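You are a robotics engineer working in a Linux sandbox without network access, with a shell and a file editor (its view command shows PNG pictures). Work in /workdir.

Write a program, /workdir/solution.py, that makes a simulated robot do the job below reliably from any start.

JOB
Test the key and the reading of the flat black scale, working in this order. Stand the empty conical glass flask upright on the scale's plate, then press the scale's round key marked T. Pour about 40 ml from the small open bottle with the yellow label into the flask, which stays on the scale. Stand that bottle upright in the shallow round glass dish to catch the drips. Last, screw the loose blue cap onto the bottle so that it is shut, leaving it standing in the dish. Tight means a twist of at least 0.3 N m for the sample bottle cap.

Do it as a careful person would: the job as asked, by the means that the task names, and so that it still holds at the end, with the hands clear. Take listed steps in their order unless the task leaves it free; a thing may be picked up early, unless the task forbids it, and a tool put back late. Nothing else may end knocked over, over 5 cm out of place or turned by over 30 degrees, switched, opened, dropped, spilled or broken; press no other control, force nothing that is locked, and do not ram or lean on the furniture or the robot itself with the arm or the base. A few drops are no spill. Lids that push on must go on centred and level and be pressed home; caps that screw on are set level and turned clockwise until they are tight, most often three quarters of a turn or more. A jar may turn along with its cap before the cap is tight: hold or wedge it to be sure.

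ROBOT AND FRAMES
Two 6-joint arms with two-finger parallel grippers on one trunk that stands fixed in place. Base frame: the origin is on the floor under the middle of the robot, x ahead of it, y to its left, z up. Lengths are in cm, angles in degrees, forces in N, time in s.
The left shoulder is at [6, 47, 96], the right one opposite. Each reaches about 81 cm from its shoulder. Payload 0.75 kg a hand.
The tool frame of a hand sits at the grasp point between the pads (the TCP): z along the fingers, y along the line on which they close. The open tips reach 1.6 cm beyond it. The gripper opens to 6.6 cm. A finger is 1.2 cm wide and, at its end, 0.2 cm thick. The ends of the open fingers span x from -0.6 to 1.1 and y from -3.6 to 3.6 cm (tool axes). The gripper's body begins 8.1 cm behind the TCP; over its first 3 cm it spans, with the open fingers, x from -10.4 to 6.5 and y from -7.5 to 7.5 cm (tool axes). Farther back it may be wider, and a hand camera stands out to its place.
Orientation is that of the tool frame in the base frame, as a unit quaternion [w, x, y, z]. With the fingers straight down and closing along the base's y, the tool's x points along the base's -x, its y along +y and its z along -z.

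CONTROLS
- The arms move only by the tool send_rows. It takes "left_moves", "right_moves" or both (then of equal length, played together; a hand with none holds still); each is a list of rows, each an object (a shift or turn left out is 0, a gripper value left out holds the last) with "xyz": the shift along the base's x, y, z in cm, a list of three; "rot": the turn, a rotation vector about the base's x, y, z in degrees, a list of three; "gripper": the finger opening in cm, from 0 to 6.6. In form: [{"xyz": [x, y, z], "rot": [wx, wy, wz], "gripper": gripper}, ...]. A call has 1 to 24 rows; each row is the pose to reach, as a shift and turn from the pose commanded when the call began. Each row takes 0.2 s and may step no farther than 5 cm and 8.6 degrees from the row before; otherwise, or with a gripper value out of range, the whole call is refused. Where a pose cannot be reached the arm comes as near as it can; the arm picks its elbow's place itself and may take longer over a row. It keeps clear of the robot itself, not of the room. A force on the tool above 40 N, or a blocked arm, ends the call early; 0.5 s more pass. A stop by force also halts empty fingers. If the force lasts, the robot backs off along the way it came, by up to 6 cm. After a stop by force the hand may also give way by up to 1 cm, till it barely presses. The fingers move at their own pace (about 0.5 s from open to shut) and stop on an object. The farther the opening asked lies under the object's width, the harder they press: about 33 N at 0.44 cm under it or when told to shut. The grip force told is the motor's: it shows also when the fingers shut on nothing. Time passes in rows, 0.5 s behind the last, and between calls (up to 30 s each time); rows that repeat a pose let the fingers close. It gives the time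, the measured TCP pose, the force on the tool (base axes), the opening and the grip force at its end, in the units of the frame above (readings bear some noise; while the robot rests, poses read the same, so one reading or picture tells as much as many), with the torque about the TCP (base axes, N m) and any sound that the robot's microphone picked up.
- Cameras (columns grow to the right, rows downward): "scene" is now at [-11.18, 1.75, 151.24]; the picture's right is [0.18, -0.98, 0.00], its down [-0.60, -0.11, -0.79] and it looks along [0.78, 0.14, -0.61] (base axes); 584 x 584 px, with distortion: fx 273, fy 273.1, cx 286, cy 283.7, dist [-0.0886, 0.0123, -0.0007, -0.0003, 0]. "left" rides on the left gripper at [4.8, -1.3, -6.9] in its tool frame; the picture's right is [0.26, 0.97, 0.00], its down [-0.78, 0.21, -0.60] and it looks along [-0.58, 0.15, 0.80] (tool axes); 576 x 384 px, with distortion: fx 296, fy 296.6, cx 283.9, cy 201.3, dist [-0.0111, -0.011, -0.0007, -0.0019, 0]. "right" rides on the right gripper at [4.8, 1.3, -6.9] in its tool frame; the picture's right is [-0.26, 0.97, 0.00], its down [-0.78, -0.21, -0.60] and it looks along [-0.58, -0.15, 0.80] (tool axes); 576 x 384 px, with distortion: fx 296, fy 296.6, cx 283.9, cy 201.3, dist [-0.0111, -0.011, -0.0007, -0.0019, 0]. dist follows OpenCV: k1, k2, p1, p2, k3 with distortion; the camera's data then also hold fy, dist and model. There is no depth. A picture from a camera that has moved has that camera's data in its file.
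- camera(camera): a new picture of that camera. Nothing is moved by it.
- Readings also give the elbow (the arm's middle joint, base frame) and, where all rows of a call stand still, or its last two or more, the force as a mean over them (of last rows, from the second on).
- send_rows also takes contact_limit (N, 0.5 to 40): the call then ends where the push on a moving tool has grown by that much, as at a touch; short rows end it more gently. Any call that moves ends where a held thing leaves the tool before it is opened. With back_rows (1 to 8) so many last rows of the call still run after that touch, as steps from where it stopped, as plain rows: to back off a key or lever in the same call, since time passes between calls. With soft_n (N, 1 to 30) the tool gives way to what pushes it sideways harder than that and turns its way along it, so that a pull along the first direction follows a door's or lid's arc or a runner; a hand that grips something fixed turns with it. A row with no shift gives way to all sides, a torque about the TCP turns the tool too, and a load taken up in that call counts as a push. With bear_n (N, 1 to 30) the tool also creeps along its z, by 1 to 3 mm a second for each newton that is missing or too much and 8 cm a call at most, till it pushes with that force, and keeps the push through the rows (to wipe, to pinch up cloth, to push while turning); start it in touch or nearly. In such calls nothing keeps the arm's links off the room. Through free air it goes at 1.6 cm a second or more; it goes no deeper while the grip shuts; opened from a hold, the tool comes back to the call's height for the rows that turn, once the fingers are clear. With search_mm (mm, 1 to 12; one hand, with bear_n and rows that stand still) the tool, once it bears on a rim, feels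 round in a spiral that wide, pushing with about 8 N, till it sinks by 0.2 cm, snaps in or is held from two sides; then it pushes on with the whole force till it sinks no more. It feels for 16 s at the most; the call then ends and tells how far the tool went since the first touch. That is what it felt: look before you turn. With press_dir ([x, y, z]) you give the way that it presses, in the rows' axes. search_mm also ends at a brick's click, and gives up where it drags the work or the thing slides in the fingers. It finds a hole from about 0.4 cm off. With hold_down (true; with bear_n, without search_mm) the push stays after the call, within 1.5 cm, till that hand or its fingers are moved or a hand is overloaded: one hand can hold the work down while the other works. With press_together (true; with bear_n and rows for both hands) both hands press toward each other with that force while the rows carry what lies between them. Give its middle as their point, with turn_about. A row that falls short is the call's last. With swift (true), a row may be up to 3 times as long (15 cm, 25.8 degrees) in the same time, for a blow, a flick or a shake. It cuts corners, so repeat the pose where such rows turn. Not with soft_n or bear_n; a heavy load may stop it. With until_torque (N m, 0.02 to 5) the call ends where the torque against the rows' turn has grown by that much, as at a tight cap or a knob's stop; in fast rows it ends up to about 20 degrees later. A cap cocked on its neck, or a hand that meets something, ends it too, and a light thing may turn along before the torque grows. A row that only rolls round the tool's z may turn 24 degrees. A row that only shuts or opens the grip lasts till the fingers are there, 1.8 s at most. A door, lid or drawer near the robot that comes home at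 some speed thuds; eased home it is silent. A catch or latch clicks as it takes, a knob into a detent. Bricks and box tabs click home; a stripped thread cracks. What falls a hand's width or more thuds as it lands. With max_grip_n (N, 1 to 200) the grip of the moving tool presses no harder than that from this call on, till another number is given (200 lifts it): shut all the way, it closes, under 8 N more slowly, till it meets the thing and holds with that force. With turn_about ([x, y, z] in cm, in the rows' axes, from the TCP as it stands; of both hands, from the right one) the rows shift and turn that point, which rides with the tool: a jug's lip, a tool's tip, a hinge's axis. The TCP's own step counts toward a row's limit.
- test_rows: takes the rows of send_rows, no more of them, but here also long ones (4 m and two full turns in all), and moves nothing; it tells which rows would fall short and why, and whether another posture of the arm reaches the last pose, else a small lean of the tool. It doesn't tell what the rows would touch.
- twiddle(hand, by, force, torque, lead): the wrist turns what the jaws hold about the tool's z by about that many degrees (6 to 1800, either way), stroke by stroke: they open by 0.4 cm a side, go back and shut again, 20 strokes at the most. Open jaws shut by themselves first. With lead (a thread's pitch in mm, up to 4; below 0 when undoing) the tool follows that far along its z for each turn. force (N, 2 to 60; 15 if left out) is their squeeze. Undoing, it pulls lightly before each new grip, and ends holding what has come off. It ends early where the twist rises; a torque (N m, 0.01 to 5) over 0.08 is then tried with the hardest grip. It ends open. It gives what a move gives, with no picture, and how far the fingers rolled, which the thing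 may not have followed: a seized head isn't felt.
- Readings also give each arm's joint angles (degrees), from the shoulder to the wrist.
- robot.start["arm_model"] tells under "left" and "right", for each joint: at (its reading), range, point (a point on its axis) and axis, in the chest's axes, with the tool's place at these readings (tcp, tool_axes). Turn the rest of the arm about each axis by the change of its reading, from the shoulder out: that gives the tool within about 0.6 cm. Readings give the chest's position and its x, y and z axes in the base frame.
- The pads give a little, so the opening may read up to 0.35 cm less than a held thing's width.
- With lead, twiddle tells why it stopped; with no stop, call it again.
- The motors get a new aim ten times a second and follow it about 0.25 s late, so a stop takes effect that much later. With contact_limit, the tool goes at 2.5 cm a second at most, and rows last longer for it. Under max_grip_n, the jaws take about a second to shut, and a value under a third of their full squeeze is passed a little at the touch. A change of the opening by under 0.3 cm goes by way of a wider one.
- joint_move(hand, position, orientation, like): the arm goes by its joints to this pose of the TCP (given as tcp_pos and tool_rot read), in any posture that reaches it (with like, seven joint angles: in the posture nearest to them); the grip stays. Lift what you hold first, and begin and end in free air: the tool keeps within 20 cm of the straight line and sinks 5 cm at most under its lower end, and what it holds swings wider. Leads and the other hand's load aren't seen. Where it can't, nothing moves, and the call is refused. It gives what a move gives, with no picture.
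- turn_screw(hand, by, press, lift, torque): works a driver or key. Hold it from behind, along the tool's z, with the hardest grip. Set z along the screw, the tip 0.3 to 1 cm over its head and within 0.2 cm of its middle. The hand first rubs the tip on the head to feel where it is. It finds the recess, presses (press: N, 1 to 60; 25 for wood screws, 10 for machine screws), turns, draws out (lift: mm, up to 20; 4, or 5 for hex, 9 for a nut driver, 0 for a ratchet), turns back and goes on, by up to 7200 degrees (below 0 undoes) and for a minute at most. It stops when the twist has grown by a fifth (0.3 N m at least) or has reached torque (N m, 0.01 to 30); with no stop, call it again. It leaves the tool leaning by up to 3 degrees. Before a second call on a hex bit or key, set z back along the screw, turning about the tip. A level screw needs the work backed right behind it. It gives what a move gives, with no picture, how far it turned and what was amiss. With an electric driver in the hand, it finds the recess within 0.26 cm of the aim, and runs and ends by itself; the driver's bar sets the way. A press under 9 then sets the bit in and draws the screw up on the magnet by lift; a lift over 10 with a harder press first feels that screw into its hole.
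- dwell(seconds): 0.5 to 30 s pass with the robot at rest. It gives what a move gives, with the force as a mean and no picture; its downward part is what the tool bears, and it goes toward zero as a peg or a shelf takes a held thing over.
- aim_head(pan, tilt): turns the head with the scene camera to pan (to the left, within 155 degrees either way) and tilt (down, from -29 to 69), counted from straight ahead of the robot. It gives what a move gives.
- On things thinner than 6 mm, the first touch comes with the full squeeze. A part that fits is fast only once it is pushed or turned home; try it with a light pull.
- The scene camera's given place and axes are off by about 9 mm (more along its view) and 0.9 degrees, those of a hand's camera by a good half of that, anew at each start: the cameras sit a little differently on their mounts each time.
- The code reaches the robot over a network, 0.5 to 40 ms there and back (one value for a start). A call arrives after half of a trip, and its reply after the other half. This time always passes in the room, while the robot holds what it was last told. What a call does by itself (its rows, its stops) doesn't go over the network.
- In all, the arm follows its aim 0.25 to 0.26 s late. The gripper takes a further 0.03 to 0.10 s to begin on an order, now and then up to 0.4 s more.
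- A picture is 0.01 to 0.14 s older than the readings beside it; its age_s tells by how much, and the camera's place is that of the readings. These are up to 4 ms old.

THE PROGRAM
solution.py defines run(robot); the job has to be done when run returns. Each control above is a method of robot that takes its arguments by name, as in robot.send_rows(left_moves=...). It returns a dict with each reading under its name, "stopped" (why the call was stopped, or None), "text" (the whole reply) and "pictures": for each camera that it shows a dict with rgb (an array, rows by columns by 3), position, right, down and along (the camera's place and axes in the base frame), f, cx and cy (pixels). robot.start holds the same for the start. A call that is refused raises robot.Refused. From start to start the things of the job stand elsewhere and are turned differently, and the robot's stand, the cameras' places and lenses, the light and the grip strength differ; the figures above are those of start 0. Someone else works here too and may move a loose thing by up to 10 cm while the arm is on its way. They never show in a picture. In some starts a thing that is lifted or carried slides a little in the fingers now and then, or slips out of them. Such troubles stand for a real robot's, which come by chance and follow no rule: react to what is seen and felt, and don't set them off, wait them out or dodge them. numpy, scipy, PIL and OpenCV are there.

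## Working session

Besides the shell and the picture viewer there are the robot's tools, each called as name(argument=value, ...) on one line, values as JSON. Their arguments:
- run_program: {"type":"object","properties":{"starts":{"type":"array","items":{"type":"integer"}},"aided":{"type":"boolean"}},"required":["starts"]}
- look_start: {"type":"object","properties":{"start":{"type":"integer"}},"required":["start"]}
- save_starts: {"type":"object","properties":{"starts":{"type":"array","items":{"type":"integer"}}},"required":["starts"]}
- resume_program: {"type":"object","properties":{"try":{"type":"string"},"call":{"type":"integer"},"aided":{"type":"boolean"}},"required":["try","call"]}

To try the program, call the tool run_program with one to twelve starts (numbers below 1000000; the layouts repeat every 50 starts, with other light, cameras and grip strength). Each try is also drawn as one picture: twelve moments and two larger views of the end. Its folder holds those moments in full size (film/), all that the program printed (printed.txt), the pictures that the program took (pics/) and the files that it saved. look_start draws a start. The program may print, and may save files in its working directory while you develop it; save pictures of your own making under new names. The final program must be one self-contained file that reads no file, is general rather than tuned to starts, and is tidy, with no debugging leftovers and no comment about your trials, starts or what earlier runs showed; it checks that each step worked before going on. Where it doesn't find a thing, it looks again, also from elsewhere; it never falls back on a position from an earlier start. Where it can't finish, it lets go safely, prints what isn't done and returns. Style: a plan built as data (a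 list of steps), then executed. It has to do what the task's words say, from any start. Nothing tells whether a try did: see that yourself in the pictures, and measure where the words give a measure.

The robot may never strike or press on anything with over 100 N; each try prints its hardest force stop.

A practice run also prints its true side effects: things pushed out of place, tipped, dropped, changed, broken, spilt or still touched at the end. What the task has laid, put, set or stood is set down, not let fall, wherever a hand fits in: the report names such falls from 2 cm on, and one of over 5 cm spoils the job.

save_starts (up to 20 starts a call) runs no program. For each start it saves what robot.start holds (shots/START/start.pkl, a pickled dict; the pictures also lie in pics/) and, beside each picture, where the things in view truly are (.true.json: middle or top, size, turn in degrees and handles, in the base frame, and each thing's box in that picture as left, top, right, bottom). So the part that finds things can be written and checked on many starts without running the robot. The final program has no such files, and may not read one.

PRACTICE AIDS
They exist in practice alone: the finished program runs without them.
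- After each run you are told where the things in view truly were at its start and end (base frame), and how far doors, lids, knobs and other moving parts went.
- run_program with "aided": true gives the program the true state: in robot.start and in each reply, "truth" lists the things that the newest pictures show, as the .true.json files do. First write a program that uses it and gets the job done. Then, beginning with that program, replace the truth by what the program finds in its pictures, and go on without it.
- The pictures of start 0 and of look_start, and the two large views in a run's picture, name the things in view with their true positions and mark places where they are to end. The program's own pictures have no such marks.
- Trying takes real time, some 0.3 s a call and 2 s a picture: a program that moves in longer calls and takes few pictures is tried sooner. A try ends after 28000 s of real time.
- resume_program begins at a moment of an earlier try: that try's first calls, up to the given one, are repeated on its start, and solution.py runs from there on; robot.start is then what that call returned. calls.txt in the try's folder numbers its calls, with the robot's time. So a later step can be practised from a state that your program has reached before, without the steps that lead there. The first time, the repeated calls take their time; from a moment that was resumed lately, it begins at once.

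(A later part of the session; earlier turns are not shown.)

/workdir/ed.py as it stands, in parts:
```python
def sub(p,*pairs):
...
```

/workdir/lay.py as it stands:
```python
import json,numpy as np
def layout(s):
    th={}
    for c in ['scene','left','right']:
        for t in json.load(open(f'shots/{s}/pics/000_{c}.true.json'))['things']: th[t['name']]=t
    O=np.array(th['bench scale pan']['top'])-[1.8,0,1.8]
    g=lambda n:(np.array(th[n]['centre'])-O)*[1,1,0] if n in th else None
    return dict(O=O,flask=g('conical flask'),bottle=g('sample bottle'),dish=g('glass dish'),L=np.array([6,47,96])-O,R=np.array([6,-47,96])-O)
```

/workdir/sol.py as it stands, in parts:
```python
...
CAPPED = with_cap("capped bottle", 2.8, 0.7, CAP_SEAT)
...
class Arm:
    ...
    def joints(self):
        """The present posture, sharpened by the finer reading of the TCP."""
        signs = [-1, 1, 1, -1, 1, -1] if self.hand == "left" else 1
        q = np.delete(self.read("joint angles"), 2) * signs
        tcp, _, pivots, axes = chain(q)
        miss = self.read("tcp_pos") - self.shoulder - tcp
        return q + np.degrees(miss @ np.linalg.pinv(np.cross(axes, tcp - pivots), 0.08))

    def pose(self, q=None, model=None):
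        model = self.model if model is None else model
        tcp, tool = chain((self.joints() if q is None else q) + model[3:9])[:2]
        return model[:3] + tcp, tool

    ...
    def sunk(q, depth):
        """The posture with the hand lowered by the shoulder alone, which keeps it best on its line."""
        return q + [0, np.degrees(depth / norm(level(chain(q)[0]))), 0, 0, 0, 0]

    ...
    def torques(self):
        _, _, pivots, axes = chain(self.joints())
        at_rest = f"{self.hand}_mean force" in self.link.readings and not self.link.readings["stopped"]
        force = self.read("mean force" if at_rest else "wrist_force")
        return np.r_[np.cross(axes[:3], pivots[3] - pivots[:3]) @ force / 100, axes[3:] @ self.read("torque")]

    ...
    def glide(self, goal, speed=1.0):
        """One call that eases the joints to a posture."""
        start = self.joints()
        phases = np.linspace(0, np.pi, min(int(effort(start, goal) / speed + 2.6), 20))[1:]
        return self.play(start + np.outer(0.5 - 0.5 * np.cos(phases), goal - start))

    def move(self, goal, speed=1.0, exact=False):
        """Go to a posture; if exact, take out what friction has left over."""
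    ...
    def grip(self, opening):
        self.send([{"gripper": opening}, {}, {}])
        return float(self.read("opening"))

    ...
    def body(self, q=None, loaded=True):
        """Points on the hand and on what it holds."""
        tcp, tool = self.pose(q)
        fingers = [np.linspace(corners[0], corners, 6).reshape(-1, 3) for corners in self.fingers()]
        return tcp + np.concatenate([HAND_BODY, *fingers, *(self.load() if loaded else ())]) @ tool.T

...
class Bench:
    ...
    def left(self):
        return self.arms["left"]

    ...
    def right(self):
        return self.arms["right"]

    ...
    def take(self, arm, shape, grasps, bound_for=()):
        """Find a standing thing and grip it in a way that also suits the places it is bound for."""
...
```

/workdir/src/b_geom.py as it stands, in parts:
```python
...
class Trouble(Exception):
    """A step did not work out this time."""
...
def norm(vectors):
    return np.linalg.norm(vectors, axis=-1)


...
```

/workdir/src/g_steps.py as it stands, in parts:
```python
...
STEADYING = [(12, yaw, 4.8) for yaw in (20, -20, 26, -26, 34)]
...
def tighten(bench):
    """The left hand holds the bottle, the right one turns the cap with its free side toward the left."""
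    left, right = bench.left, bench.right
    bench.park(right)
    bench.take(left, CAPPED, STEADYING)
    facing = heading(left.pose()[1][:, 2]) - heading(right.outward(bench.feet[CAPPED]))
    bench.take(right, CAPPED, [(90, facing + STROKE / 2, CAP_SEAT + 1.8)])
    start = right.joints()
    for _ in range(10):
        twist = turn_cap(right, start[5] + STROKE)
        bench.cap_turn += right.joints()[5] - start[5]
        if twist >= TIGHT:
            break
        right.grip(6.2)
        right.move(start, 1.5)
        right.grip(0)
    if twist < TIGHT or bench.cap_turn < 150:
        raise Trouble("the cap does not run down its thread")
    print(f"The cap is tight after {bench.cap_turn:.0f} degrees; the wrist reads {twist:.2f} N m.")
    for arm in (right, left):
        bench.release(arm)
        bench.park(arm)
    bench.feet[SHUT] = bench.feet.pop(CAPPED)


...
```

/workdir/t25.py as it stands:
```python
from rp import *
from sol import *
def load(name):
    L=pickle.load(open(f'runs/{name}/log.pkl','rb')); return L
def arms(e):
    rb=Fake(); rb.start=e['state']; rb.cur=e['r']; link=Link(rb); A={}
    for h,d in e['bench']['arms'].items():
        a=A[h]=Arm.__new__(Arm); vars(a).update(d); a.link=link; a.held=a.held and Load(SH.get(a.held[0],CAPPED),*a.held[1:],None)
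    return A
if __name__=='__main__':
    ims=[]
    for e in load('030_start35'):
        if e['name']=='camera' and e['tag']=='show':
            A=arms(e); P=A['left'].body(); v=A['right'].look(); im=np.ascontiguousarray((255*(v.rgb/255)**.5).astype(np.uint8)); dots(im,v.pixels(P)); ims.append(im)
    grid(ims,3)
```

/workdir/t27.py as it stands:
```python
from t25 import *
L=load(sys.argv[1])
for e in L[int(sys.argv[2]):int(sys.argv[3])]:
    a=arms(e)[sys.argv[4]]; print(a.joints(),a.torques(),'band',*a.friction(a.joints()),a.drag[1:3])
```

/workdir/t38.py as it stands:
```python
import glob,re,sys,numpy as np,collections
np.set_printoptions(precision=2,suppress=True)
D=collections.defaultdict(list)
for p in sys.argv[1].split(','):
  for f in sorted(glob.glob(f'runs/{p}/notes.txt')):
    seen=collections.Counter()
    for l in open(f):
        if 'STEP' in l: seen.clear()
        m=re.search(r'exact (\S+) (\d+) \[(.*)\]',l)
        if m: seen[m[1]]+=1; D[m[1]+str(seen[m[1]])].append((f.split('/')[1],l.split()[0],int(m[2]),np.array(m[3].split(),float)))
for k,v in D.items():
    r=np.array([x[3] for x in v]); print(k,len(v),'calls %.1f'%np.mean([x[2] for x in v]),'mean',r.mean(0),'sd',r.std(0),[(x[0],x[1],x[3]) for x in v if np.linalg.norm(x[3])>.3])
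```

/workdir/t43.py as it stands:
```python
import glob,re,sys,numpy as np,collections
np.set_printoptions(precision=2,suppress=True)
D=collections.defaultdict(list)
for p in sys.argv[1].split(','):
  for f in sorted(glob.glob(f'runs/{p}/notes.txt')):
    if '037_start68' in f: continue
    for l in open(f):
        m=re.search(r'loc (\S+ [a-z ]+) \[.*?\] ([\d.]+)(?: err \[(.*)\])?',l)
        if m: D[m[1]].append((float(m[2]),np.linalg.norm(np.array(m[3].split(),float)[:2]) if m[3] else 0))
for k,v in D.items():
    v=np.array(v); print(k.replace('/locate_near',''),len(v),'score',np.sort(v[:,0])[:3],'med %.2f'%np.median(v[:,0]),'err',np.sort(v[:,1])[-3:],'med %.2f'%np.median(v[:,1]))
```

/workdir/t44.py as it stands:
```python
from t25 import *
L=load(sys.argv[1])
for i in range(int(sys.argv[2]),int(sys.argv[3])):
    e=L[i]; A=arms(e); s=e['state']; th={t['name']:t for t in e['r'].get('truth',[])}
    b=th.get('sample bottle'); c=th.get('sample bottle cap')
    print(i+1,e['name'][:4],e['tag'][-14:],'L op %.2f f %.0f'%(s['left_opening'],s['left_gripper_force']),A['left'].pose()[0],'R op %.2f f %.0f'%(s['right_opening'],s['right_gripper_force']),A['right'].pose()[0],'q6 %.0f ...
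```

View /workdir/runs/038_start56/film/09_418s.png

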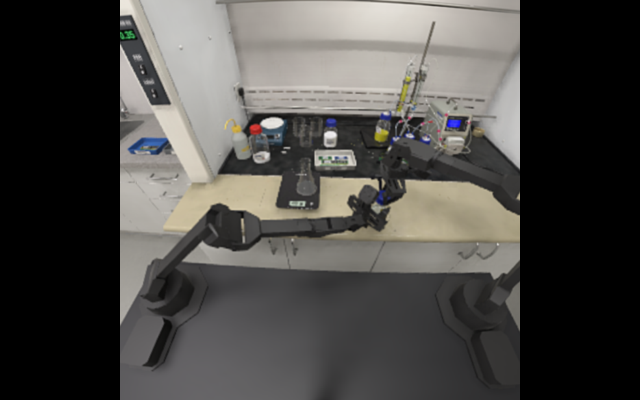

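```bash
cd /workdir
cat > t45.py <<'E'
from t25 import *
for d in sorted(glob.glob('runs/'+sys.argv[1])):
    L=load(d[5:]); E=[e for e in L if e['tag'].startswith('tighten') and 'turn_cap' in e['tag']]
    if not E: continue
    g=[e for e in L if e['tag']=='tighten/take/grip' and e['state']['left_opening']<6][0]
    z=np.array([arms(e)['left'].pose()[0] for e in [g]+E]); zr=np.array([arms(e)['right'].pose()[0] for e in E])
    gap=min(cdist(arms(e)['left'].body(),arms(e)['right'].body()).min() for e in E)
    tb=[[t for t in e['r']['truth'] if t['name']=='sample bottle'] for e in E]; tb=[t[0] for t in tb if t]
    print(d[5:],'Lz %.2f drift %.2f..%.2f'%(z[0,2],(z[:,2]-z[0,2]).min(),(z[:,2]-z[0,2]).max()),'xy %.2f'%norm(z[:,:2]-z[0,:2]).max(),'Rz %.2f..%.2f'%(zr[:,2].min(),zr[:,2].max()),'gap %.2f'%gap,'bz',max(t['centre'][2] for t in tb),'tilt',max(t['tilt'] for t in tb),'F %.0f'%E[0]['state']['right_gripper_force'],'op',np.array([e['state']['right_opening'] for e in E[-4:]]),np.array([e['state']['left_opening'] for e in E[-4:]]),np.array([-arms(e)['right'].torques()[5] for e in E[-6:]]))
E
python3 t45.py '03[78]*'; python3 t38.py '038*'; python3 t43.py '038*'
```

```text
037_start12 Lz 5.51 drift 0.00..0.18 xy 0.43 Rz 10.50..10.85 gap 1.34 bz 95.2 tilt 1 F 33 op [5.04 5.04 5.04 5.04] [5.55 5.55 5.55 5.55] [0.12 0.12 0.29 0.5  0.55 0.58]
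037_start34 Lz 5.58 drift 0.00..0.23 xy 0.25 Rz 10.00..10.78 gap 0.40 bz 95.3 tilt 1 F 33 op [5.04 5.04 5.04 5.04] [5.42 5.42 5.42 5.42] [0.09 0.08 0.24 0.46 0.55 0.64]
037_start51 Lz 4.91 drift -0.01..0.14 xy 0.15 Rz 9.91..10.85 gap 0.81 bz 95.2 tilt 1 F 33 op [5.07 5.07 5.07 5.07] [5.32 5.32 5.32 5.32] [0.07 0.09 0.26 0.46 0.5  0.58]
037_start65 Lz 5.25 drift -0.04..0.13 xy 0.40 Rz 10.12..10.66 gap 1.13 bz 95.2 tilt 1 F 33 op [5.04 5.04 5.01 5.01] [5.43 5.43 5.43 5.43] [0.15 0.1  0.09 0.07 0.24 0.56]
037_start66 Lz 7.13 drift -1.70..0.00 xy 0.33 Rz 10.03..10.61 gap 1.09 bz 95.2 tilt 2 F 22 op [4.99 5.02 5.02 5.02] [5.46 5.46 5.46 5.46] [0.08 0.11 0.07 0.23 0.5  0.55]
037_start70 Lz 5.51 drift -0.04..0.06 xy 0.45 Rz 10.34..10.77 gap 1.39 bz 95.1 tilt 1 F 33 op [5.08 5.08 5.08 5.08] [5.42 5.42 5.42 5.44] [0.06 0.12 0.29 0.5  0.55 0.63]
037_start76 Lz 5.42 drift -0.03..0.18 xy 0.39 Rz 10.03..10.80 gap 1.06 bz 95.3 tilt 1 F 25 op [5.05 5.03 5.03 5.03] [5.43 5.43 5.43 5.43] [0.12 0.12 0.08 0.22 0.52 0.58]
037_start79 Lz 5.69 drift 0.00..0.17 xy 0.45 Rz 10.10..10.65 gap 0.62 bz 95.2 tilt 1 F 34 op [5.06 5.06 5.05 5.05] [5.42 5.42 5.42 5.42] [0.14 0.13 0.09 0.1  0.14 0.55]
037_start80 Lz 5.68 drift -0.01..0.11 xy 0.13 Rz 10.11..10.70 gap 0.94 bz 95.2 tilt 1 F 29 op [5.07 5.07 5.01 5.01] [5.43 5.43 5.43 5.43] [0.1  0.12 0.13 0.06 0.15 0.58]
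037_start86 Lz 7.13 drift -1.87..0.00 xy 0.59 Rz 10.06..11.27 gap 0.56 bz 95.2 tilt 1 F 31 op [5.08 5.08 5.08 5.08] [5.18 5.18 5.18 5.18] [0.1  0.11 0.13 0.21 0.54 0.58]
037_start89 Lz 5.37 drift 0.00..1.83 xy 0.80 Rz 10.22..10.73 gap 0.35 bz 97.0 tilt 2 F 31 op [5.08 5.08 5.08 5.08] [5.28 5.25 5.25 5.25] [0.12 0.16 0.2  0.44 0.53 0.59]
038_start0 Lz 5.65 drift -0.01..0.12 xy 0.28 Rz 10.24..10.64 gap 1.07 bz 95.2 tilt 1 F 33 op [4.97 5.05 5.05 5.05] [5.42 5.42 5.42 5.42] [0.06 0.12 0.1  0.24 0.51 0.57]
038_start55 Lz 5.53 drift -0.08..0.16 xy 0.48 Rz 10.43..11.14 gap 0.93 bz 95.2 tilt 2 F 33 op [5.07 5.07 5.07 5.07] [5.3 5.3 5.3 5.3] [0.23 0.41 0.42 0.55 0.52 0.64]
038_start56 Lz 5.65 drift 0.00..1.77 xy 2.09 Rz 10.20..10.83 gap 0.26 bz 96.8 tilt 58 F 22 op [0. 0. 0. 0.] [4.86 4.86 4.86 4.86] [0.05 0.06 0.07 0.03 0.01 0.01]
038_start66 Lz 5.61 drift -0.03..0.12 xy 0.50 Rz 10.31..11.84 gap 0.90 bz 95.2 tilt 1 F 23 op [5.09 5.09 5.09 5.09] [5.38 5.26 5.26 5.26] [0.07 0.07 0.17 0.52 0.51 0.56]
038_start69 Lz 5.74 drift 0.00..0.93 xy 0.40 Rz 10.07..11.34 gap 0.72 bz 96.1 tilt 1 F 28 op [5.07 5.07 5.07 5.07] [5.44 5.44 5.44 5.44] [0.12 0.12 0.22 0.45 0.55 0.55]
038_start71 Lz 5.72 drift -0.01..0.11 xy 0.69 Rz 10.25..10.61 gap 1.13 bz 95.2 tilt 2 F 33 op [5.05 5.   5.   5.  ] [5.48 5.48 5.48 5.48] [0.09 0.06 0.14 0.22 0.53 0.58]
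038_start74 Lz 5.52 drift -0.03..0.14 xy 0.22 Rz 10.34..10.63 gap 0.74 bz 95.2 tilt 1 F 33 op [5.08 5.08 5.08 5.05] [5.24 5.24 5.24 5.21] [0.12 0.03 0.22 0.48 0.51 0.57]
038_start75 Lz 5.61 drift -0.00..0.09 xy 0.37 Rz 10.04..10.55 gap 1.01 bz 95.2 tilt 1 F 33 op [5.   5.03 5.03 5.03] [5.4 5.4 5.4 5.4] [0.1  0.06 0.1  0.1  0.54 0.55]
038_start80 Lz 5.76 drift 0.00..0.19 xy 0.14 Rz 10.29..10.83 gap 0.94 bz 95.3 tilt 1 F 29 op [5.01 5.01 5.01 5.01] [5.43 5.43 5.43 5.43] [0.06 0.06 0.22 0.49 0.55 0.63]
038_start85 Lz 5.59 drift -0.02..0.09 xy 0.36 Rz 10.23..10.74 gap 1.08 bz 95.2 tilt 1 F 32 op [5.07 5.09 5.09 5.09] [5.43 5.43 5.43 5.43] [0.05 0.11 0.08 0.18 0.52 0.55]
038_start86 Lz 6.02 drift 0.00..0.96 xy 0.55 Rz 10.25..10.61 gap 0.38 bz 96.1 tilt 1 F 31 op [5.08 5.08 5.08 5.08] [5.21 5.21 5.21 5.21] [0.06 0.23 0.45 0.54 0.53 0.59]
038_start87 Lz 5.76 drift -0.09..0.04 xy 0.73 Rz 10.13..10.91 gap 0.28 bz 95.2 tilt 1 F 33 op [5.09 5.09 5.09 5.09] [5.15 5.15 5.15 5.15] [0.11 0.13 0.11 0.22 0.45 0.58]
stand_flask/pick/take1 12 calls 1.8 mean [0.01 0.01 0.08] sd [0.07 0.09 0.06] [('038_start66', '62', array([-0.12,  0.22,  0.18]))]
stand_flask/set_down1 12 calls 3.6 mean [-0.03 -0.03  0.02] sd [0.09 0.08 0.14] [('038_start66', '75', array([-0.22,  0.07, -0.31]))]
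press_key1 12 calls 2.5 mean [-0.04  0.01  0.07] sd [0.05 0.05 0.09] []
pour/pick/take1 12 calls 2.2 mean [0.05 0.02 0.07] sd [0.03 0.04 0.09] []
pour1 12 calls 6.1 mean [0.05 0.08 0.11] sd [0.06 0.06 0.19] [('038_start56', '121', array([0.04, 0.1 , 0.34])), ('038_start66', '128', array([0.01, 0.16, 0.29])), ('038_start86', '120', array([-0.03,  0.09,  0.33]))]
stand_bottle/set_down1 12 calls 1.5 mean [ 0.02 -0.03  0.03] sd [0.05 0.05 0.1 ] []
lay_cap/pick/take1 12 calls 2.2 mean [-0.02 -0.06 -0.04] sd [0.07 0.06 0.11] []
lay_cap1 12 calls 2.5 mean [-0.01 -0.    0.04] sd [0.06 0.07 0.1 ] []
lay_cap2 12 calls 1.8 mean [ 0.    0.01 -0.01] sd [0.04 0.02 0.09] []
tighten/take1 12 calls 4.4 mean [-0.02 -0.08  0.13] sd [0.06 0.07 0.11] [('038_start86', '243', array([-0.06, -0.09,  0.4 ])), ('038_start87', '266', array([ 0.08, -0.09,  0.28]))]
tighten/take2 12 calls 2.2 mean [ 0.01  0.02 -0.02] sd [0.03 0.06 0.11] []
bring_near/slide/take1 9 calls 2.4 mean [ 0.03 -0.02  0.05] sd [0.07 0.05 0.07] []
put_back/slide/take1 8 calls 1.8 mean [ 0.01 -0.    0.03] sd [0.03 0.07 0.08] []
survey/spot bottle 12 score [0.33 0.39 0.39] med 0.42 err [0.31 0.37 0.66] med 0.18
survey/spot dish 12 score [0.41 0.53 0.54] med 0.56 err [0.24 0.24 0.28] med 0.19
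survey/spot cap 12 score [0.23 0.23 0.25] med 0.34 err [ 0.23 22.95 23.24] med 0.13
survey/spot flask 12 score [0.43 0.43 0.5 ] med 0.55 err [0.22 0.25 0.31] med 0.14
stand_flask/pick/take/find flask 14 score [0.53 0.54 0.56] med 0.59 err [0.27 0.31 0.35] med 0.16
stand_flask/pick/take/confirm flask 13 score [0.12 0.47 0.5 ] med 0.53 err [0.35 0.47 8.  ] med 0.28
stand_flask/pick/take flask 12 score [0.57 0.58 0.58] med 0.59 err [0.25 0.27 0.3 ] med 0.16
stand_flask/find flask 12 score [0.51 0.54 0.55] med 0.57 err [0.32 0.32 0.46] med 0.23
pour/find flask 12 score [0.55 0.55 0.57] med 0.59 err [0.23 0.24 0.32] med 0.14
pour/pick/take/find bottle 12 score [0.46 0.48 0.48] med 0.52 err [0.23 0.26 0.38] med 0.14
pour/pick/take/confirm bottle 12 score [0.31 0.4  0.4 ] med 0.43 err [0.4  0.43 0.79] med 0.15
pour/pick/take bottle 12 score [0.42 0.46 0.46] med 0.48 err [0.28 0.31 0.37] med 0.13
pour/confirm flask 36 score [0.42 0.44 0.45] med 0.52 err [0.48 0.53 0.58] med 0.31
stand_bottle/find dish 12 score [0.34 0.34 0.35] med 0.46 err [0.27 0.28 0.37] med 0.24
stand_bottle/check_in_dish/find bottle 12 score [0.52 0.53 0.54] med 0.58 err [0.23 0.25 0.32] med 0.16
stand_bottle/check_in_dish dish 12 score [0.36 0.37 0.38] med 0.42 err [0.17 0.33 0.38] med 0.12
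lay_cap/pick/take/find cap 14 score [0.07 0.08 0.5 ] med 0.53 err [ 0.16 21.56 31.39] med 0.06
lay_cap/pick/take/confirm cap 12 score [0.42 0.44 0.46] med 0.51 err [0.13 0.18 0.19] med 0.10
lay_cap/pick/take cap 12 score [0.51 0.55 0.55] med 0.57 err [0.13 0.13 0.16] med 0.09
lay_cap/find bottle 12 score [0.54 0.56 0.57] med 0.59 err [0.22 0.23 0.28] med 0.17
lay_cap/confirm bottle 12 score [0.33 0.41 0.41] med 0.45 err [0.23 0.24 0.31] med 0.12
lay_cap/find capped bottle 12 score [0.53 0.54 0.54] med 0.55 err [0.13 0.25 0.29] med 0.08
tighten/take/find capped bottle 34 score [0.24 0.24 0.25] med 0.54 err [4.9  4.99 5.06] med 0.19
tighten/take/confirm capped bottle 24 score [0.42 0.48 0.48] med 0.51 err [0.88 1.22 1.41] med 0.17
tighten/take capped bottle 24 score [0.52 0.55 0.56] med 0.59 err [0.59 0.88 0.94] med 0.15
put_back/check_in_dish/find shut bottle 11 score [0.53 0.54 0.55] med 0.55 err [0.1  0.13 0.15] med 0.07
put_back/check_in_dish dish 11 score [0.32 0.36 0.37] med 0.38 err [0.14 0.16 0.2 ] med 0.11
look_over/confirm flask 11 score [0.49 0.49 0.5 ] med 0.56 err [0.41 0.43 0.47] med 0.33
bring_near/slide/take/find capped bottle 9 score [0.54 0.54 0.54] med 0.55 err [0.08 0.21 0.29] med 0.06
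bring_near/slide/take/confirm capped bottle 9 score [0.32 0.4  0.41] med 0.47 err [0.23 0.3  0.72] med 0.21
bring_near/slide/take capped bottle 9 score [0.43 0.5  0.51] med 0.54 err [0.1  0.14 0.4 ] med 0.06
bring_near/slide/check_in_dish/find capped bottle 9 score [0.53 0.53 0.54] med 0.55 err [0.07 0.09 0.21] med 0.06
bring_near/slide/check_in_dish dish 9 score [0.35 0.39 0.4 ] med 0.41 err [0.15 0.16 0.19] med 0.11
put_back/slide/take/find shut bottle 8 score [0.53 0.54 0.55] med 0.55 err [0.09 0.1  0.13] med 0.08
put_back/slide/take/confirm shut bottle 8 score [0.42 0.46 0.47] med 0.47 err [0.18 0.23 0.32] med 0.10
put_back/slide/take shut bottle 8 score [0.52 0.54 0.55] med 0.56 err [0.08 0.13 0.21] med 0.07
put_back/slide/check_in_dish/find shut bottle 8 score [0.51 0.54 0.54] med 0.55 err [0.12 0.18 0.22] med 0.12
put_back/slide/check_in_dish dish 8 score [0.35 0.37 0.37] med 0.39 err [0.16 0.19 0.26] med 0.13
lay_cap/pick/take/find/guesses/spot cap 2 score [0.24 0.36] med 0.30 err [0.   0.13] med 0.06
tighten/take/find/guesses/spot capped bottle 15 score [0.06 0.06 0.07] med 0.08 err [43.56 43.61 65.39] med 37.46
```

```bash
cd /workdir && python3 t27.py 038_start56 210 262 left | awk 'NR<14 || NR%5==0'; echo; grep -n "tighten/take" runs/038_start69/notes.txt runs/038_start86/notes.txt runs/038_start0/notes.txt | grep exact
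```

```text
[-74.08  32.88  74.41  73.6   41.82 -79.4 ] [ 0.12 -2.44 -0.75 -0.12 -0.03 -0.07] band [0.   0.97 0.2  0.   0.   0.  ] [0.21 2.84 1.46 0.09 0.27 0.05] [0.92 0.73]
[ -75.76   36.96   83.37  131.4    28.52 -135.8 ] [ 0.22 -2.19 -1.4  -0.13  0.08 -0.1 ] band [0.   0.95 0.2  0.   0.   0.  ] [0.24 2.91 1.64 0.1  0.23 0.05] [0.96 0.82]
[ -74.25   44.41   70.82  124.59   24.23 -127.3 ] [-0.89 -2.73  1.6   0.1   0.37  0.08] band [0.   1.03 0.2  0.   0.   0.  ] [0.26 3.11 1.5  0.09 0.27 0.05] [0.97 0.75]
[ -73.     51.05   58.78  114.19   21.33 -115.2 ] [-1.18 -3.63  0.76  0.07  0.37  0.05] band [0.   1.09 0.2  0.   0.   0.  ] [0.29 3.22 1.32 0.1  0.23 0.05] [0.97 0.66]
[ -72.98   51.17   54.32  109.9    20.72 -110.2 ] [-0.61  2.45  1.62 -0.08  0.14 -0.07] band [0.   1.11 0.2  0.   0.   0.  ] [0.32 3.55 1.5  0.11 0.27 0.06] [1.06 0.75]
[ -72.7    53.04   54.34  111.89   20.83 -112.9 ] [-0.63 -2.83 -1.05 -0.1   0.3  -0.07] band [0.   1.11 0.2  0.   0.   0.  ] [0.32 3.56 1.5  0.11 0.27 0.06] [1.06 0.75]
[ -72.8    53.23   55.06  109.89   20.83 -111.2 ] [ 0.42 -1.45 -0.94  0.07  0.19  0.07] band [0.   1.11 0.2  0.   0.   0.  ] [0.32 3.68 1.32 0.11 0.3  0.07] [1.1  0.66]
[ -72.8    53.77   55.2   110.5    20.81 -111.6 ] [ 0.37 -2.52 -1.27 -0.15 -0.15 -0.15] band [0.   1.11 0.2  0.   0.   0.  ] [0.32 3.66 1.5  0.11 0.3  0.06] [1.09 0.75]
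[ -72.78   53.29   55.11  109.7    20.71 -111.1 ] [-0.46  4.52  1.6  -0.08  0.18 -0.07] band [0.   1.11 0.2  0.   0.   0.  ] [0.32 3.41 1.5  0.11 0.3  0.06] [1.02 0.75]
[ -72.76   53.18   55.09  108.8    20.61 -110.3 ] [-0.33  1.96  0.58  0.11  0.36  0.11] band [0.   1.11 0.2  0.   0.   0.  ] [0.32 3.35 1.5  0.11 0.3  0.06] [1.   0.75]
[ -72.76   53.18   55.09  108.8    20.61 -110.3 ] [-0.33  1.96  0.58  0.11  0.36  0.11] band [0.   1.11 0.2  0.   0.   0.  ] [0.32 3.35 1.5  0.11 0.3  0.06] [1.   0.75]
[ -72.79   53.09   55.13  108.68   20.66 -110.3 ] [-0.32  1.36  0.31  0.08  0.33  0.07] band [0.   1.11 0.2  0.   0.   0.  ] [0.32 3.34 1.5  0.11 0.3  0.06] [1.   0.75]
[ -72.76   53.04   55.08  108.69   20.65 -110.3 ] [-0.53  1.37  0.19  0.06  0.3   0.05] band [0.   1.11 0.2  0.   0.   0.  ] [0.32 3.34 1.5  0.11 0.3  0.06] [1.   0.75]
[ -72.75   52.96   55.04  110.     20.61 -111.3 ] [ 0.23  4.41  0.59 -0.14 -0.23 -0.13] band [0.   1.11 0.2  0.   0.   0.  ] [0.32 3.34 1.5  0.11 0.3  0.06] [1.   0.75]
[ -72.71   52.76   55.18  110.09   20.63 -111.4 ] [ 0.24  4.15  0.79 -0.1  -0.18 -0.08] band [0.   1.11 0.2  0.   0.   0.  ] [0.32 3.34 1.5  0.11 0.3  0.06] [1.   0.75]
[ -72.39   52.61   55.21  110.08   20.75 -112.1 ] [ 1.21  3.77  1.11 -0.11 -0.25 -0.11] band [0.   1.11 0.2  0.   0.   0.  ] [0.32 3.34 1.5  0.11 0.3  0.06] [1.   0.75]
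[ -72.71   52.45   55.2   110.1    20.61 -111.6 ] [ 0.12  3.01  0.87 -0.09 -0.14 -0.07] band [0.   1.11 0.2  0.   0.   0.  ] [0.32 3.34 1.5  0.11 0.3  0.06] [1.   0.75]
[ -72.6    52.32   55.25  110.19   20.73 -111.3 ] [ 0.34  2.34  0.73  0.02 -0.04  0.02] band [0.   1.11 0.2  0.   0.   0.  ] [0.32 3.34 1.5  0.11 0.3  0.06] [1.   0.75]
[ -72.48   52.13   55.19  110.29   20.74 -111.  ] [ 0.59  1.82  0.46  0.03 -0.14  0.05] band [0.   1.11 0.2  0.   0.   0.  ] [0.32 3.34 1.5  0.11 0.3  0.06] [1.   0.75]
[ -72.73   51.98   55.27  110.28   20.76 -111.4 ] [0.12 1.94 0.6  0.07 0.03 0.08] band [0.   1.11 0.2  0.   0.   0.  ] [0.32 3.34 1.5  0.11 0.3  0.06] [1.   0.75]
[ -72.63   51.94   55.12  110.3    20.71 -111.7 ] [ 0.29  1.55  0.42 -0.01 -0.08 -0.03] band [0.   1.11 0.2  0.   0.   0.  ] [0.32 3.34 1.5  0.11 0.3  0.06] [1.   0.75]

runs/038_start69/notes.txt:117:251 415s   exact tighten/take 5 [-0.05 -0.18  0.1 ]
runs/038_start69/notes.txt:122:261 428s   exact tighten/take 2 [ 0.04  0.04 -0.06]
runs/038_start86/notes.txt:109:243 398s   exact tighten/take 6 [-0.06 -0.09  0.4 ]
runs/038_start86/notes.txt:115:257 415s   exact tighten/take 4 [-0.03  0.02 -0.17]
runs/038_start0/notes.txt:97:219 367s   exact tighten/take 2 [-0.02 -0.03  0.12]
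runs/038_start0/notes.txt:102:230 381s   exact tighten/take 3 [ 0.01  0.07 -0.18]
```

```bash
cd /workdir && grep -h -o "tight after [0-9]*" runs/03[4-8]*/printed.txt | awk '{printf $3" "}'; echo; python3 t44.py 038_start0 228 250 | cut -c1-20,55-220; python3 t44.py 038_start0 196 204 | cut -c1-25,55-220
```

```text
355 354 368 362 364 439 362 354 356 437 370 355 371 350 353 353 353 354 353 354 358 432 364 377 356 353 356 436 356 355 357 372 
229 send hten/take/p  5.62] R op 6.57 f 0 [-14.87 -20.13  10.21] q6 52 tw -0.01 ([39.0, -15.1, 95.1], 0, None) ([39.0, -15.1, 99.3], None)
230 send hten/take/p  5.62] R op 6.57 f 0 [-14.79 -19.91  10.27] q6 52 tw -0.05 ([39.0, -15.1, 95.1], 0, None) ([39.0, -15.1, 99.3], None)
231 send hten/take/g  5.65] R op 5.07 f 33 [-14.75 -19.93  10.34] q6 51 tw -0.04 ([39.1, -15.0, 95.1], 0, None) ([39.1, -14.9, 99.4], None)
232 came e/look_at_l  5.65] R op 5.07 f 33 [-14.75 -19.93  10.34] q6 51 tw -0.04 ([39.1, -15.0, 95.1], 0, None) ([39.1, -14.9, 99.4], None)
233 send /turn_cap/p  5.65] R op 5.07 f 33 [-14.71 -19.96  10.42] q6 72 tw 0.03 ([39.2, -15.0, 95.1], 0, None) ([39.2, -14.9, 99.5], None)
234 send /turn_cap/p  5.65] R op 5.07 f 33 [-14.7  -19.98  10.52] q6 92 tw 0.03 ([39.2, -15.0, 95.1], 0, None) ([39.2, -14.9, 99.6], None)
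235 send /turn_cap/p  5.64] R op 5.07 f 33 [-14.65 -19.94  10.64] q6 112 tw 0.04 ([39.2, -15.0, 95.1], 0, None) ([39.3, -14.9, 99.7], None)
236 send /turn_cap/p  5.64] R op 5.07 f 33 [-14.66 -19.93  10.63] q6 131 tw 0.06 ([39.2, -15.0, 95.1], 0, None) ([39.3, -14.8, 99.7], None)
237 send tighten/gri5.64] R op 6.17 f 0 [-14.65 -19.92  10.62] q6 131 tw -0.04 ([39.2, -15.0, 95.1], 0, None) ([39.2, -15.0, 99.4], None)
238 send tighten/pla5.64] R op 6.17 f 0 [-14.81 -20.13  10.31] q6 52 tw -0.02 ([39.2, -15.0, 95.1], 0, None) ([39.1, -15.0, 99.3], None)
239 send tighten/gri5.63] R op 5.04 f 33 [-14.84 -20.08  10.32] q6 52 tw -0.04 ([39.1, -15.1, 95.1], 0, None) ([39.1, -15.1, 99.3], None)
240 send /turn_cap/p  5.64] R op 5.04 f 33 [-14.85 -20.06  10.29] q6 71 tw 0.10 ([39.1, -15.1, 95.1], 0, None) ([39.1, -15.1, 99.3], None)
241 send /turn_cap/p  5.68] R op 5.04 f 33 [-14.94 -20.12  10.31] q6 89 tw 0.10 ([39.0, -15.1, 95.1], 0, None) ([39.0, -15.1, 99.3], None)
242 send /turn_cap/p  5.7 ] R op 5.04 f 33 [-14.94 -20.12  10.3 ] q6 107 tw 0.11 ([39.0, -15.1, 95.1], 0, None) ([39.0, -15.1, 99.3], None)
243 send /turn_cap/p  5.67] R op 5.03 f 33 [-14.92 -20.08  10.26] q6 125 tw 0.11 ([39.0, -15.1, 95.1], 0, None) ([39.0, -15.1, 99.3], None)
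244 send /turn_cap/p  5.65] R op 5.03 f 33 [-14.92 -20.08  10.24] q6 131 tw 0.10 ([39.0, -15.1, 95.1], 0, None) ([39.0, -15.1, 99.3], None)
245 send tighten/gri5.64] R op 6.23 f 0 [-14.9  -20.11  10.23] q6 131 tw 0.03 ([39.0, -15.1, 95.1], 0, None) ([39.0, -15.1, 99.3], None)
246 send tighten/pla5.64] R op 6.23 f 0 [-14.88 -19.95  10.26] q6 52 tw -0.04 ([39.0, -15.1, 95.1], 0, None) ([39.0, -15.1, 99.3], None)
247 send tighten/gri5.64] R op 5.01 f 33 [-14.83 -20.02  10.3 ] q6 52 tw -0.02 ([39.1, -15.1, 95.1], 0, None) ([39.1, -15.0, 99.3], None)
248 send /turn_cap/p  5.65] R op 5.00 f 34 [-14.84 -20.03  10.29] q6 71 tw 0.10 ([39.1, -15.1, 95.1], 0, None) ([39.1, -15.0, 99.3], None)
249 send /turn_cap/p  5.68] R op 5.00 f 33 [-14.82 -20.02  10.31] q6 90 tw 0.09 ([39.1, -15.1, 95.1], 1, None) ([39.1, -15.0, 99.3], None)
250 send /turn_cap/p  5.68] R op 5.00 f 33 [-14.71 -19.94  10.28] q6 108 tw 0.11 ([39.3, -15.0, 95.1], 1, None) ([39.2, -14.9, 99.3], None)
197 send lay_cap/play L o.29] R op 5.07 f 33 [-15.41 -20.34  11.4 ] q6 1 tw 0.02 ([38.9, -15.1, 95.1], 0, None) ([38.8, -15.2, 100.7], None)
198 send lay_cap/play L o.32] R op 5.07 f 33 [-14.87 -19.95  10.8 ] q6 0 tw -0.03 ([38.9, -15.0, 95.1], 1, None) ([39.2, -14.9, 100.1], None)
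199 send feel_down/play L22.32] R op 5.07 f 32 [-14.78 -19.92  10.47] q6 0 tw -0.01 ([39.0, -15.0, 95.1], 1, None) ([39.3, -14.9, 99.8], None)
200 send feel_down/play L22.35] R op 5.07 f 33 [-14.89 -19.92  10.1 ] q6 0 tw -0.01 ([39.0, -14.9, 95.1], 1, None) ([39.1, -14.9, 99.4], None)
201 send feel_down/play L22.35] R op 5.07 f 33 [-14.85 -19.87  10.08] q6 0 tw -0.11 ([39.1, -14.9, 95.1], 1, None) ([39.1, -14.8, 99.4], None)
202 send feel_down/play L22.36] R op 5.07 f 33 [-14.85 -19.79  10.05] q6 0 tw 0.01 ([39.1, -14.8, 95.1], 1, None) ([39.1, -14.8, 99.4], None)
203 send p/release/play L22.36] R op 5.07 f 33 [-14.86 -19.77  10.09] q6 0 tw -0.01 ([39.1, -14.8, 95.1], 1, None) ([39.1, -14.7, 99.4], None)
204 send p/release/grip L22.37] R op 6.57 f 0 [-14.81 -19.72  10.12] q6 0 tw 0.00 ([39.1, -14.9, 95.1], 0, None) ([39.1, -14.9, 99.3], None)
```

```bash
cd /workdir && cp -r src src_v4 && python3 - <<'E'
from ed import sub
sub('src/g_steps.py',
("""    bench.take(left, CAPPED, STEADYING)
    facing""","""    bench.take(left, CAPPED, STEADYING)
    holding = left.sunk(left.joints(), 0.2)
    left.glide(holding)
    facing"""),
("""        right.grip(6.2)
        right.move(start, 1.5)
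        right.grip(0)
""","""        right.grip(6.2)
        if left.pose()[0][2] > left.pose(holding)[0][2] + 0.5:  # the soft arm has crept up with the bottle
            left.glide(holding)
        right.move(start, 1.5)
        if right.grip(0) < 4.9:
            raise Trouble("the fingers did not close on the middle of the cap")
"""))
E
cat src/c_view.py src/c_view_display.py; cat build.sh
```

```text
# ---------------------------------------------------------------- pictures

TABLE_HEIGHT = 90.0
TABLE_FRONT, TABLE_BACK = -21.0, 9.5
SCALE_HALF = np.array([11.0, 8.47])
SCALE_TOP, SCALE_RIM = 1.8, 1.7
PAN = np.array([1.8, 0.0, SCALE_TOP])
DISPLAY = np.array([-8.6, 0.0, 1.85])
DISPLAY_HALF = np.array([1.2, 3.0])
KEY = np.array([-8.6, -5.5, 2.1])
GLOW = 0.24  # pixels by which a bright area spreads into a dark one


class View:
    """A picture with its camera's place and axes, and a mask of what the fingers leave free."""

    def __init__(self, picture):
        self.rgb = np.asarray(picture["rgb"], np.float32)
        self.grey = self.rgb.mean(2)
        self.free = np.ones(self.grey.shape, np.uint8)
        self.focal = np.array([picture["f"], picture["fy"]])
        self.centre = np.array([picture["cx"], picture["cy"]])
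        self.distortion = picture["dist"][:4]
        self.place = np.array(picture["position"], float)
        axes = np.c_[picture["right"], picture["down"], picture["along"]]
        self.axes = Rotation.from_matrix(axes).as_matrix()

    def moved(self, change):
        """The camera's pose after a shift and a turn (six numbers, or rows of six)."""
        return self.place + change[..., :3], rotation(change[..., 3:]) @ self.axes

    def pixels(self, points, pose=None):
        place, axes = pose or (self.place, self.axes)
        seen = (points - place[..., None, :]) @ axes
        depth = np.maximum(seen[..., 2], 0.3)
        x, y = seen[..., 0] / depth, seen[..., 1] / depth
        k1, k2, p1, p2 = self.distortion
        r2 = np.minimum(x * x + y * y, 3)
        gain = 1 + r2 * (k1 + k2 * r2) + 2 * (p1 * y + p2 * x)
        return np.stack([x * gain + p2 * r2, y * gain + p1 * r2], -1) * self.focal + self.centre

    def hide(self, points):
        """Mask what lies behind the body that the points span."""
        corners = cv2.convexHull(self.pixels(points).clip(-2000, 2000).astype(np.int32))
        cv2.fillConvexPoly(self.free, corners, 0)
        cv2.polylines(self.free, [corners], True, 0, 9)

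    def flat(self, xs, ys, height):
        """The picture redrawn on a level plane, with x down the rows and y along them."""
        pixels = self.pixels(lattice(xs, ys, [height]))
        return sample(self.grey, pixels).reshape(len(xs), len(ys))


def sample(image, pixels, order=1):
    return map_coordinates(image, [pixels[..., 1], pixels[..., 0]], order=order)


def across(tangents):
    return unit(tangents[..., ::-1] * [-1, 1])


def edge(start, end, count, bright):
    """Points of a straight edge, each with a neighbour along it and one on its bright side."""
    points = np.linspace(start, end, count)
    along = unit(points[-1] - points[0])
    return np.stack([points, points + 0.05 * along, points + 0.05 * np.array(bright)])


def scale_edges(eye):
    """Edges of the display, the table's back and the plate, less those seen against its shadow."""
    (x, _, z), (deep, wide), (long, broad) = DISPLAY, DISPLAY_HALF, SCALE_HALF
    edges = []
    if eye[0] > -long - 3:
        edges.append(edge([-long, -6, SCALE_RIM], [-long, 6, SCALE_RIM], 16, [-1, 0, 0]))
    for s in (1, -1):
        edges += [edge([x + s * deep, -2.6, z], [x + s * deep, 2.6, z], 12, [-s, 0, 0]),
                  edge([x - 0.8, s * wide, z], [x + 0.8, s * wide, z], 8, [0, -s, 0]),
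                  edge([TABLE_BACK, s * 13, 0], [TABLE_BACK, s * 38, 0], 16, [-1, 0, 0])]
        if s * eye[1] < broad + 3:
            edges.append(edge([-8.5, s * broad, SCALE_RIM], [6, s * broad, SCALE_RIM], 24, [0, s, 0]))
    return np.concatenate(edges, 1)


FINGER_LINES = np.array([
    [[-0.155, -0.03, 1.58], [-2.83, 0.69, -6.0]],
    [[0.805, 0.22, 1.58], [2.37, 3.36, -6.0]],
    [[-0.155, -0.03, 1.58], [0.805, -0.025, 1.58]],
])
FINGER_HULL = np.vstack([*FINGER_LINES, [[-2.8, 3.4, -6], [2.4, 0.7, -5], [3.3, 2.5, -5.2]]])


def on_finger(points, side, opening):
    """Tool coordinates of points that are counted from a finger's inner face."""
    return (np.array(points) + [0, opening / 2, 0]) * [1, side, 1]


def finger_edges(opening):
    """The outline of both fingers in the tool frame, as the hand's own camera sees it."""
    edges = []
    for side in (1, -1):
        (a, b), (c, d), (e, f) = on_finger(FINGER_LINES, side, opening)
        edges += [edge(a + 0.03 * (b - a), a + 0.55 * (b - a), 20, [-1, 0, 0]),
                  edge(c + 0.03 * (d - c), c + 0.4 * (d - c), 20, [1, 0, 0]),
                  edge(e + 0.2 * (f - e), e + 0.8 * (f - e), 8, [0, 0, 1])]
    return np.concatenate(edges, 1)


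def edge_normals(view, edges):
    at, ahead, bright = view.pixels(edges)
    normals = across(ahead - at)
    return at, normals * np.sign(((bright - at) * normals).sum(1))[:, None]


def trace_edges(view, edges, reach):
    """Near each edge point, the pixel where the picture steps most steeply from dark to bright."""
    at, normals = edge_normals(view, edges)
    steps = span(reach + 2, 0.25)
    lines = at[:, None] + normals[:, None] * steps[:, None]
    grey = np.mean([sample(view.grey, lines + k * across(normals)[:, None]) for k in (-1, 0, 1)], 0)
    slopes = 4 * gaussian_filter1d(grey, 3, axis=1, order=1)[:, 8:-8]
    clear = sample(view.free, lines, 0).all(1) & (slopes.max(1) > 8)
    return at + normals * (steps[slopes.argmax(1) + 8, None] + GLOW), normals, clear


def align(view, edges, guesses, leeway):
    """Move the view's camera till the edges fit its picture. Gives the pose's covariance or None."""
    normals = 4 * edge_normals(view, edges)[1]
    at = view.pixels(edges[0], view.moved(guesses))
    step = sample(view.grey, at + normals, 0) - sample(view.grey, at - normals, 0)
    shown = sample(view.free, at + normals, 0) * sample(view.free, at - normals, 0)
    best = guesses[(np.clip(step, -60, 60) * shown).sum(1).argmax()]
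    view.place, view.axes = view.moved(best)
    for reach in (10, 6, 3, 2):
        found, normals, clear = trace_edges(view, edges, reach)

        def misfit(change):
            gaps = (view.pixels(edges[0], view.moved(change)) - found) * normals
            return np.r_[gaps[clear].sum(1), 0.3 * (best + change) / leeway]

        fit = least_squares(misfit, np.zeros(6), loss="cauchy", f_scale=max(0.4, reach / 5))
        view.place, view.axes = view.moved(fit.x)
        best = best + fit.x
    fitting = (abs(fit.fun[:-6]) < 0.7).sum()
    if fitting < max(45, 0.7 * clear.sum()):
        return None
    return 0.5**2 * np.linalg.inv(fit.jac.T @ fit.jac + np.diag((0.3 / leeway) ** 2))


def find_bench(view):
    """Origin and heading of the bench frame from the head camera's picture, or None."""
    xs, ys = np.arange(10, 100, 0.4), np.arange(-55, 55, 0.4)
    above = np.log(view.flat(xs, ys, TABLE_HEIGHT + SCALE_TOP) + 20)
    patch = span(14, 0.4)
    matches = []
    for yaw in span(30, 1.5):
        points = (lattice(patch, patch, [0]) @ about_z(yaw))[:, :2]
        dark = (abs(points) < SCALE_HALF).all(1) | (points[:, 0] > TABLE_BACK - 1.5)
        bright = ~dark | (abs(points - DISPLAY[:2]) < DISPLAY_HALF).all(1)
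        pattern = bright.reshape(len(patch), -1).astype(np.float32)
        _, score, _, (j, i) = cv2.minMaxLoc(cv2.matchTemplate(above, pattern, cv2.TM_CCOEFF_NORMED))
        matches.append((score, xs[i] + 14, ys[j] + 14, yaw))
    score, x, y, yaw = max(matches)
    return (np.array([x, y, TABLE_HEIGHT]), yaw) if score > 0.75 else None


# The display's ten digits and its "g", eight dots wide each.
GLYPHS = np.hsplit(np.array([[" .+#".index(dot) for dot in row] for row in [
    "  .++.      ..     ...    .+..      ...   .....   ..+.   ......   .....   ..+           ",
    " +##+#.   .+#+   .+++++ .+####.    .##.  +##+++  .##+++  ++++++. .++++.  +##+++         ",
    ".##..#+.  +##+   +#+.+#..#...#+.   +##.  +#+..   +#..+.  ...+#+..##..++..##..+#.  .     ",
    ".#+  +#.  ..#+   ..  +#. .  .##.  +++#+ .++.    .#+         .#+ .#+  +#..#+  +#..++++++.",
    "+#.  +#.   .#+      .##.   .+#.  .#..#+ .##+++. .#+.++.    .++   ++.+#+ .#+  +#.+#+.+#+.",
    "+#.  +#.   .#+     .+#+   .+#+.  ++ .#. .++++++..##++#+.   +#.   .##+#. .#+.+##.#+. .++.",
    "+#.  +#.   .#+    .+#+     ..++.+#. +#+  .   +#..#+..+#.  .##   .#+..++. .++++#.#+   ++.",
    "+#+  +#.   .#+   .+#.    .   +#.+#++###+     +#..#+  +#.  .#+   .#+  +#.  .. +#.++   ++.",
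    ".#+ .##.   .##. .+#+... ++. .##.....+##..++..##..++. +#.  +#.   .#+..+#. .+ .##.++. .#+.",
    " +#+##.  .+###++.###+++..+#+##+     .#+ .+#+##+  .+++#+   ++.   .+#++#+ .+#+##. .++++#+.",
    "  .++.    .............. .+++.      ...   ....    .++..   ..      .+..    .++.   ....++.",
    "                                                                                ... .++ ",
    "                                                                                .+++++. ",
]], float), 11)
GLYPH_DOT = 0.1456


def printed(grams):
    """The dots of the display when it shows that weight."""
    text = np.hstack([GLYPHS[int(digit)] for digit in str(grams)] + [np.zeros((13, 5)), GLYPHS[10]])
    return np.pad(text, ((0, 0), ((39 - text.shape[1]) // 2,) * 2)).ravel()


def read_display(view):
    """The grams that the display shows in a view, or None if it is not legible."""
    dots = DISPLAY - GLYPH_DOT * lattice(np.arange(13) - 6.6, np.arange(39) - 19.1, [0])
    shifts = lattice(span(0.6, 0.05), span(0.6, 0.05), [0])
    seen, known = (unit(rows - rows.mean(1, keepdims=True)) for rows in
                   (-sample(view.grey, view.pixels(dots + shifts[:, None])), np.array([*map(printed, range(400))])))
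    likeness = (seen @ known.T).max(0)
    note("  read", int(likeness.argmax()), np.sort(likeness)[-2:])
    return int(likeness.argmax()) if likeness.max() > 0.8 else None
#!/bin/sh
cd /workdir; cat src/[a-z]_*.py "$@" > solution.py; cat src/[a-z]_*.py > sol.py
```

```bash
cd /workdir && ./build.sh devtail.py && N=TROUBLE python3 dry.py 0:6 1 2>&1 | tail -5
```

```text
(no output)
```

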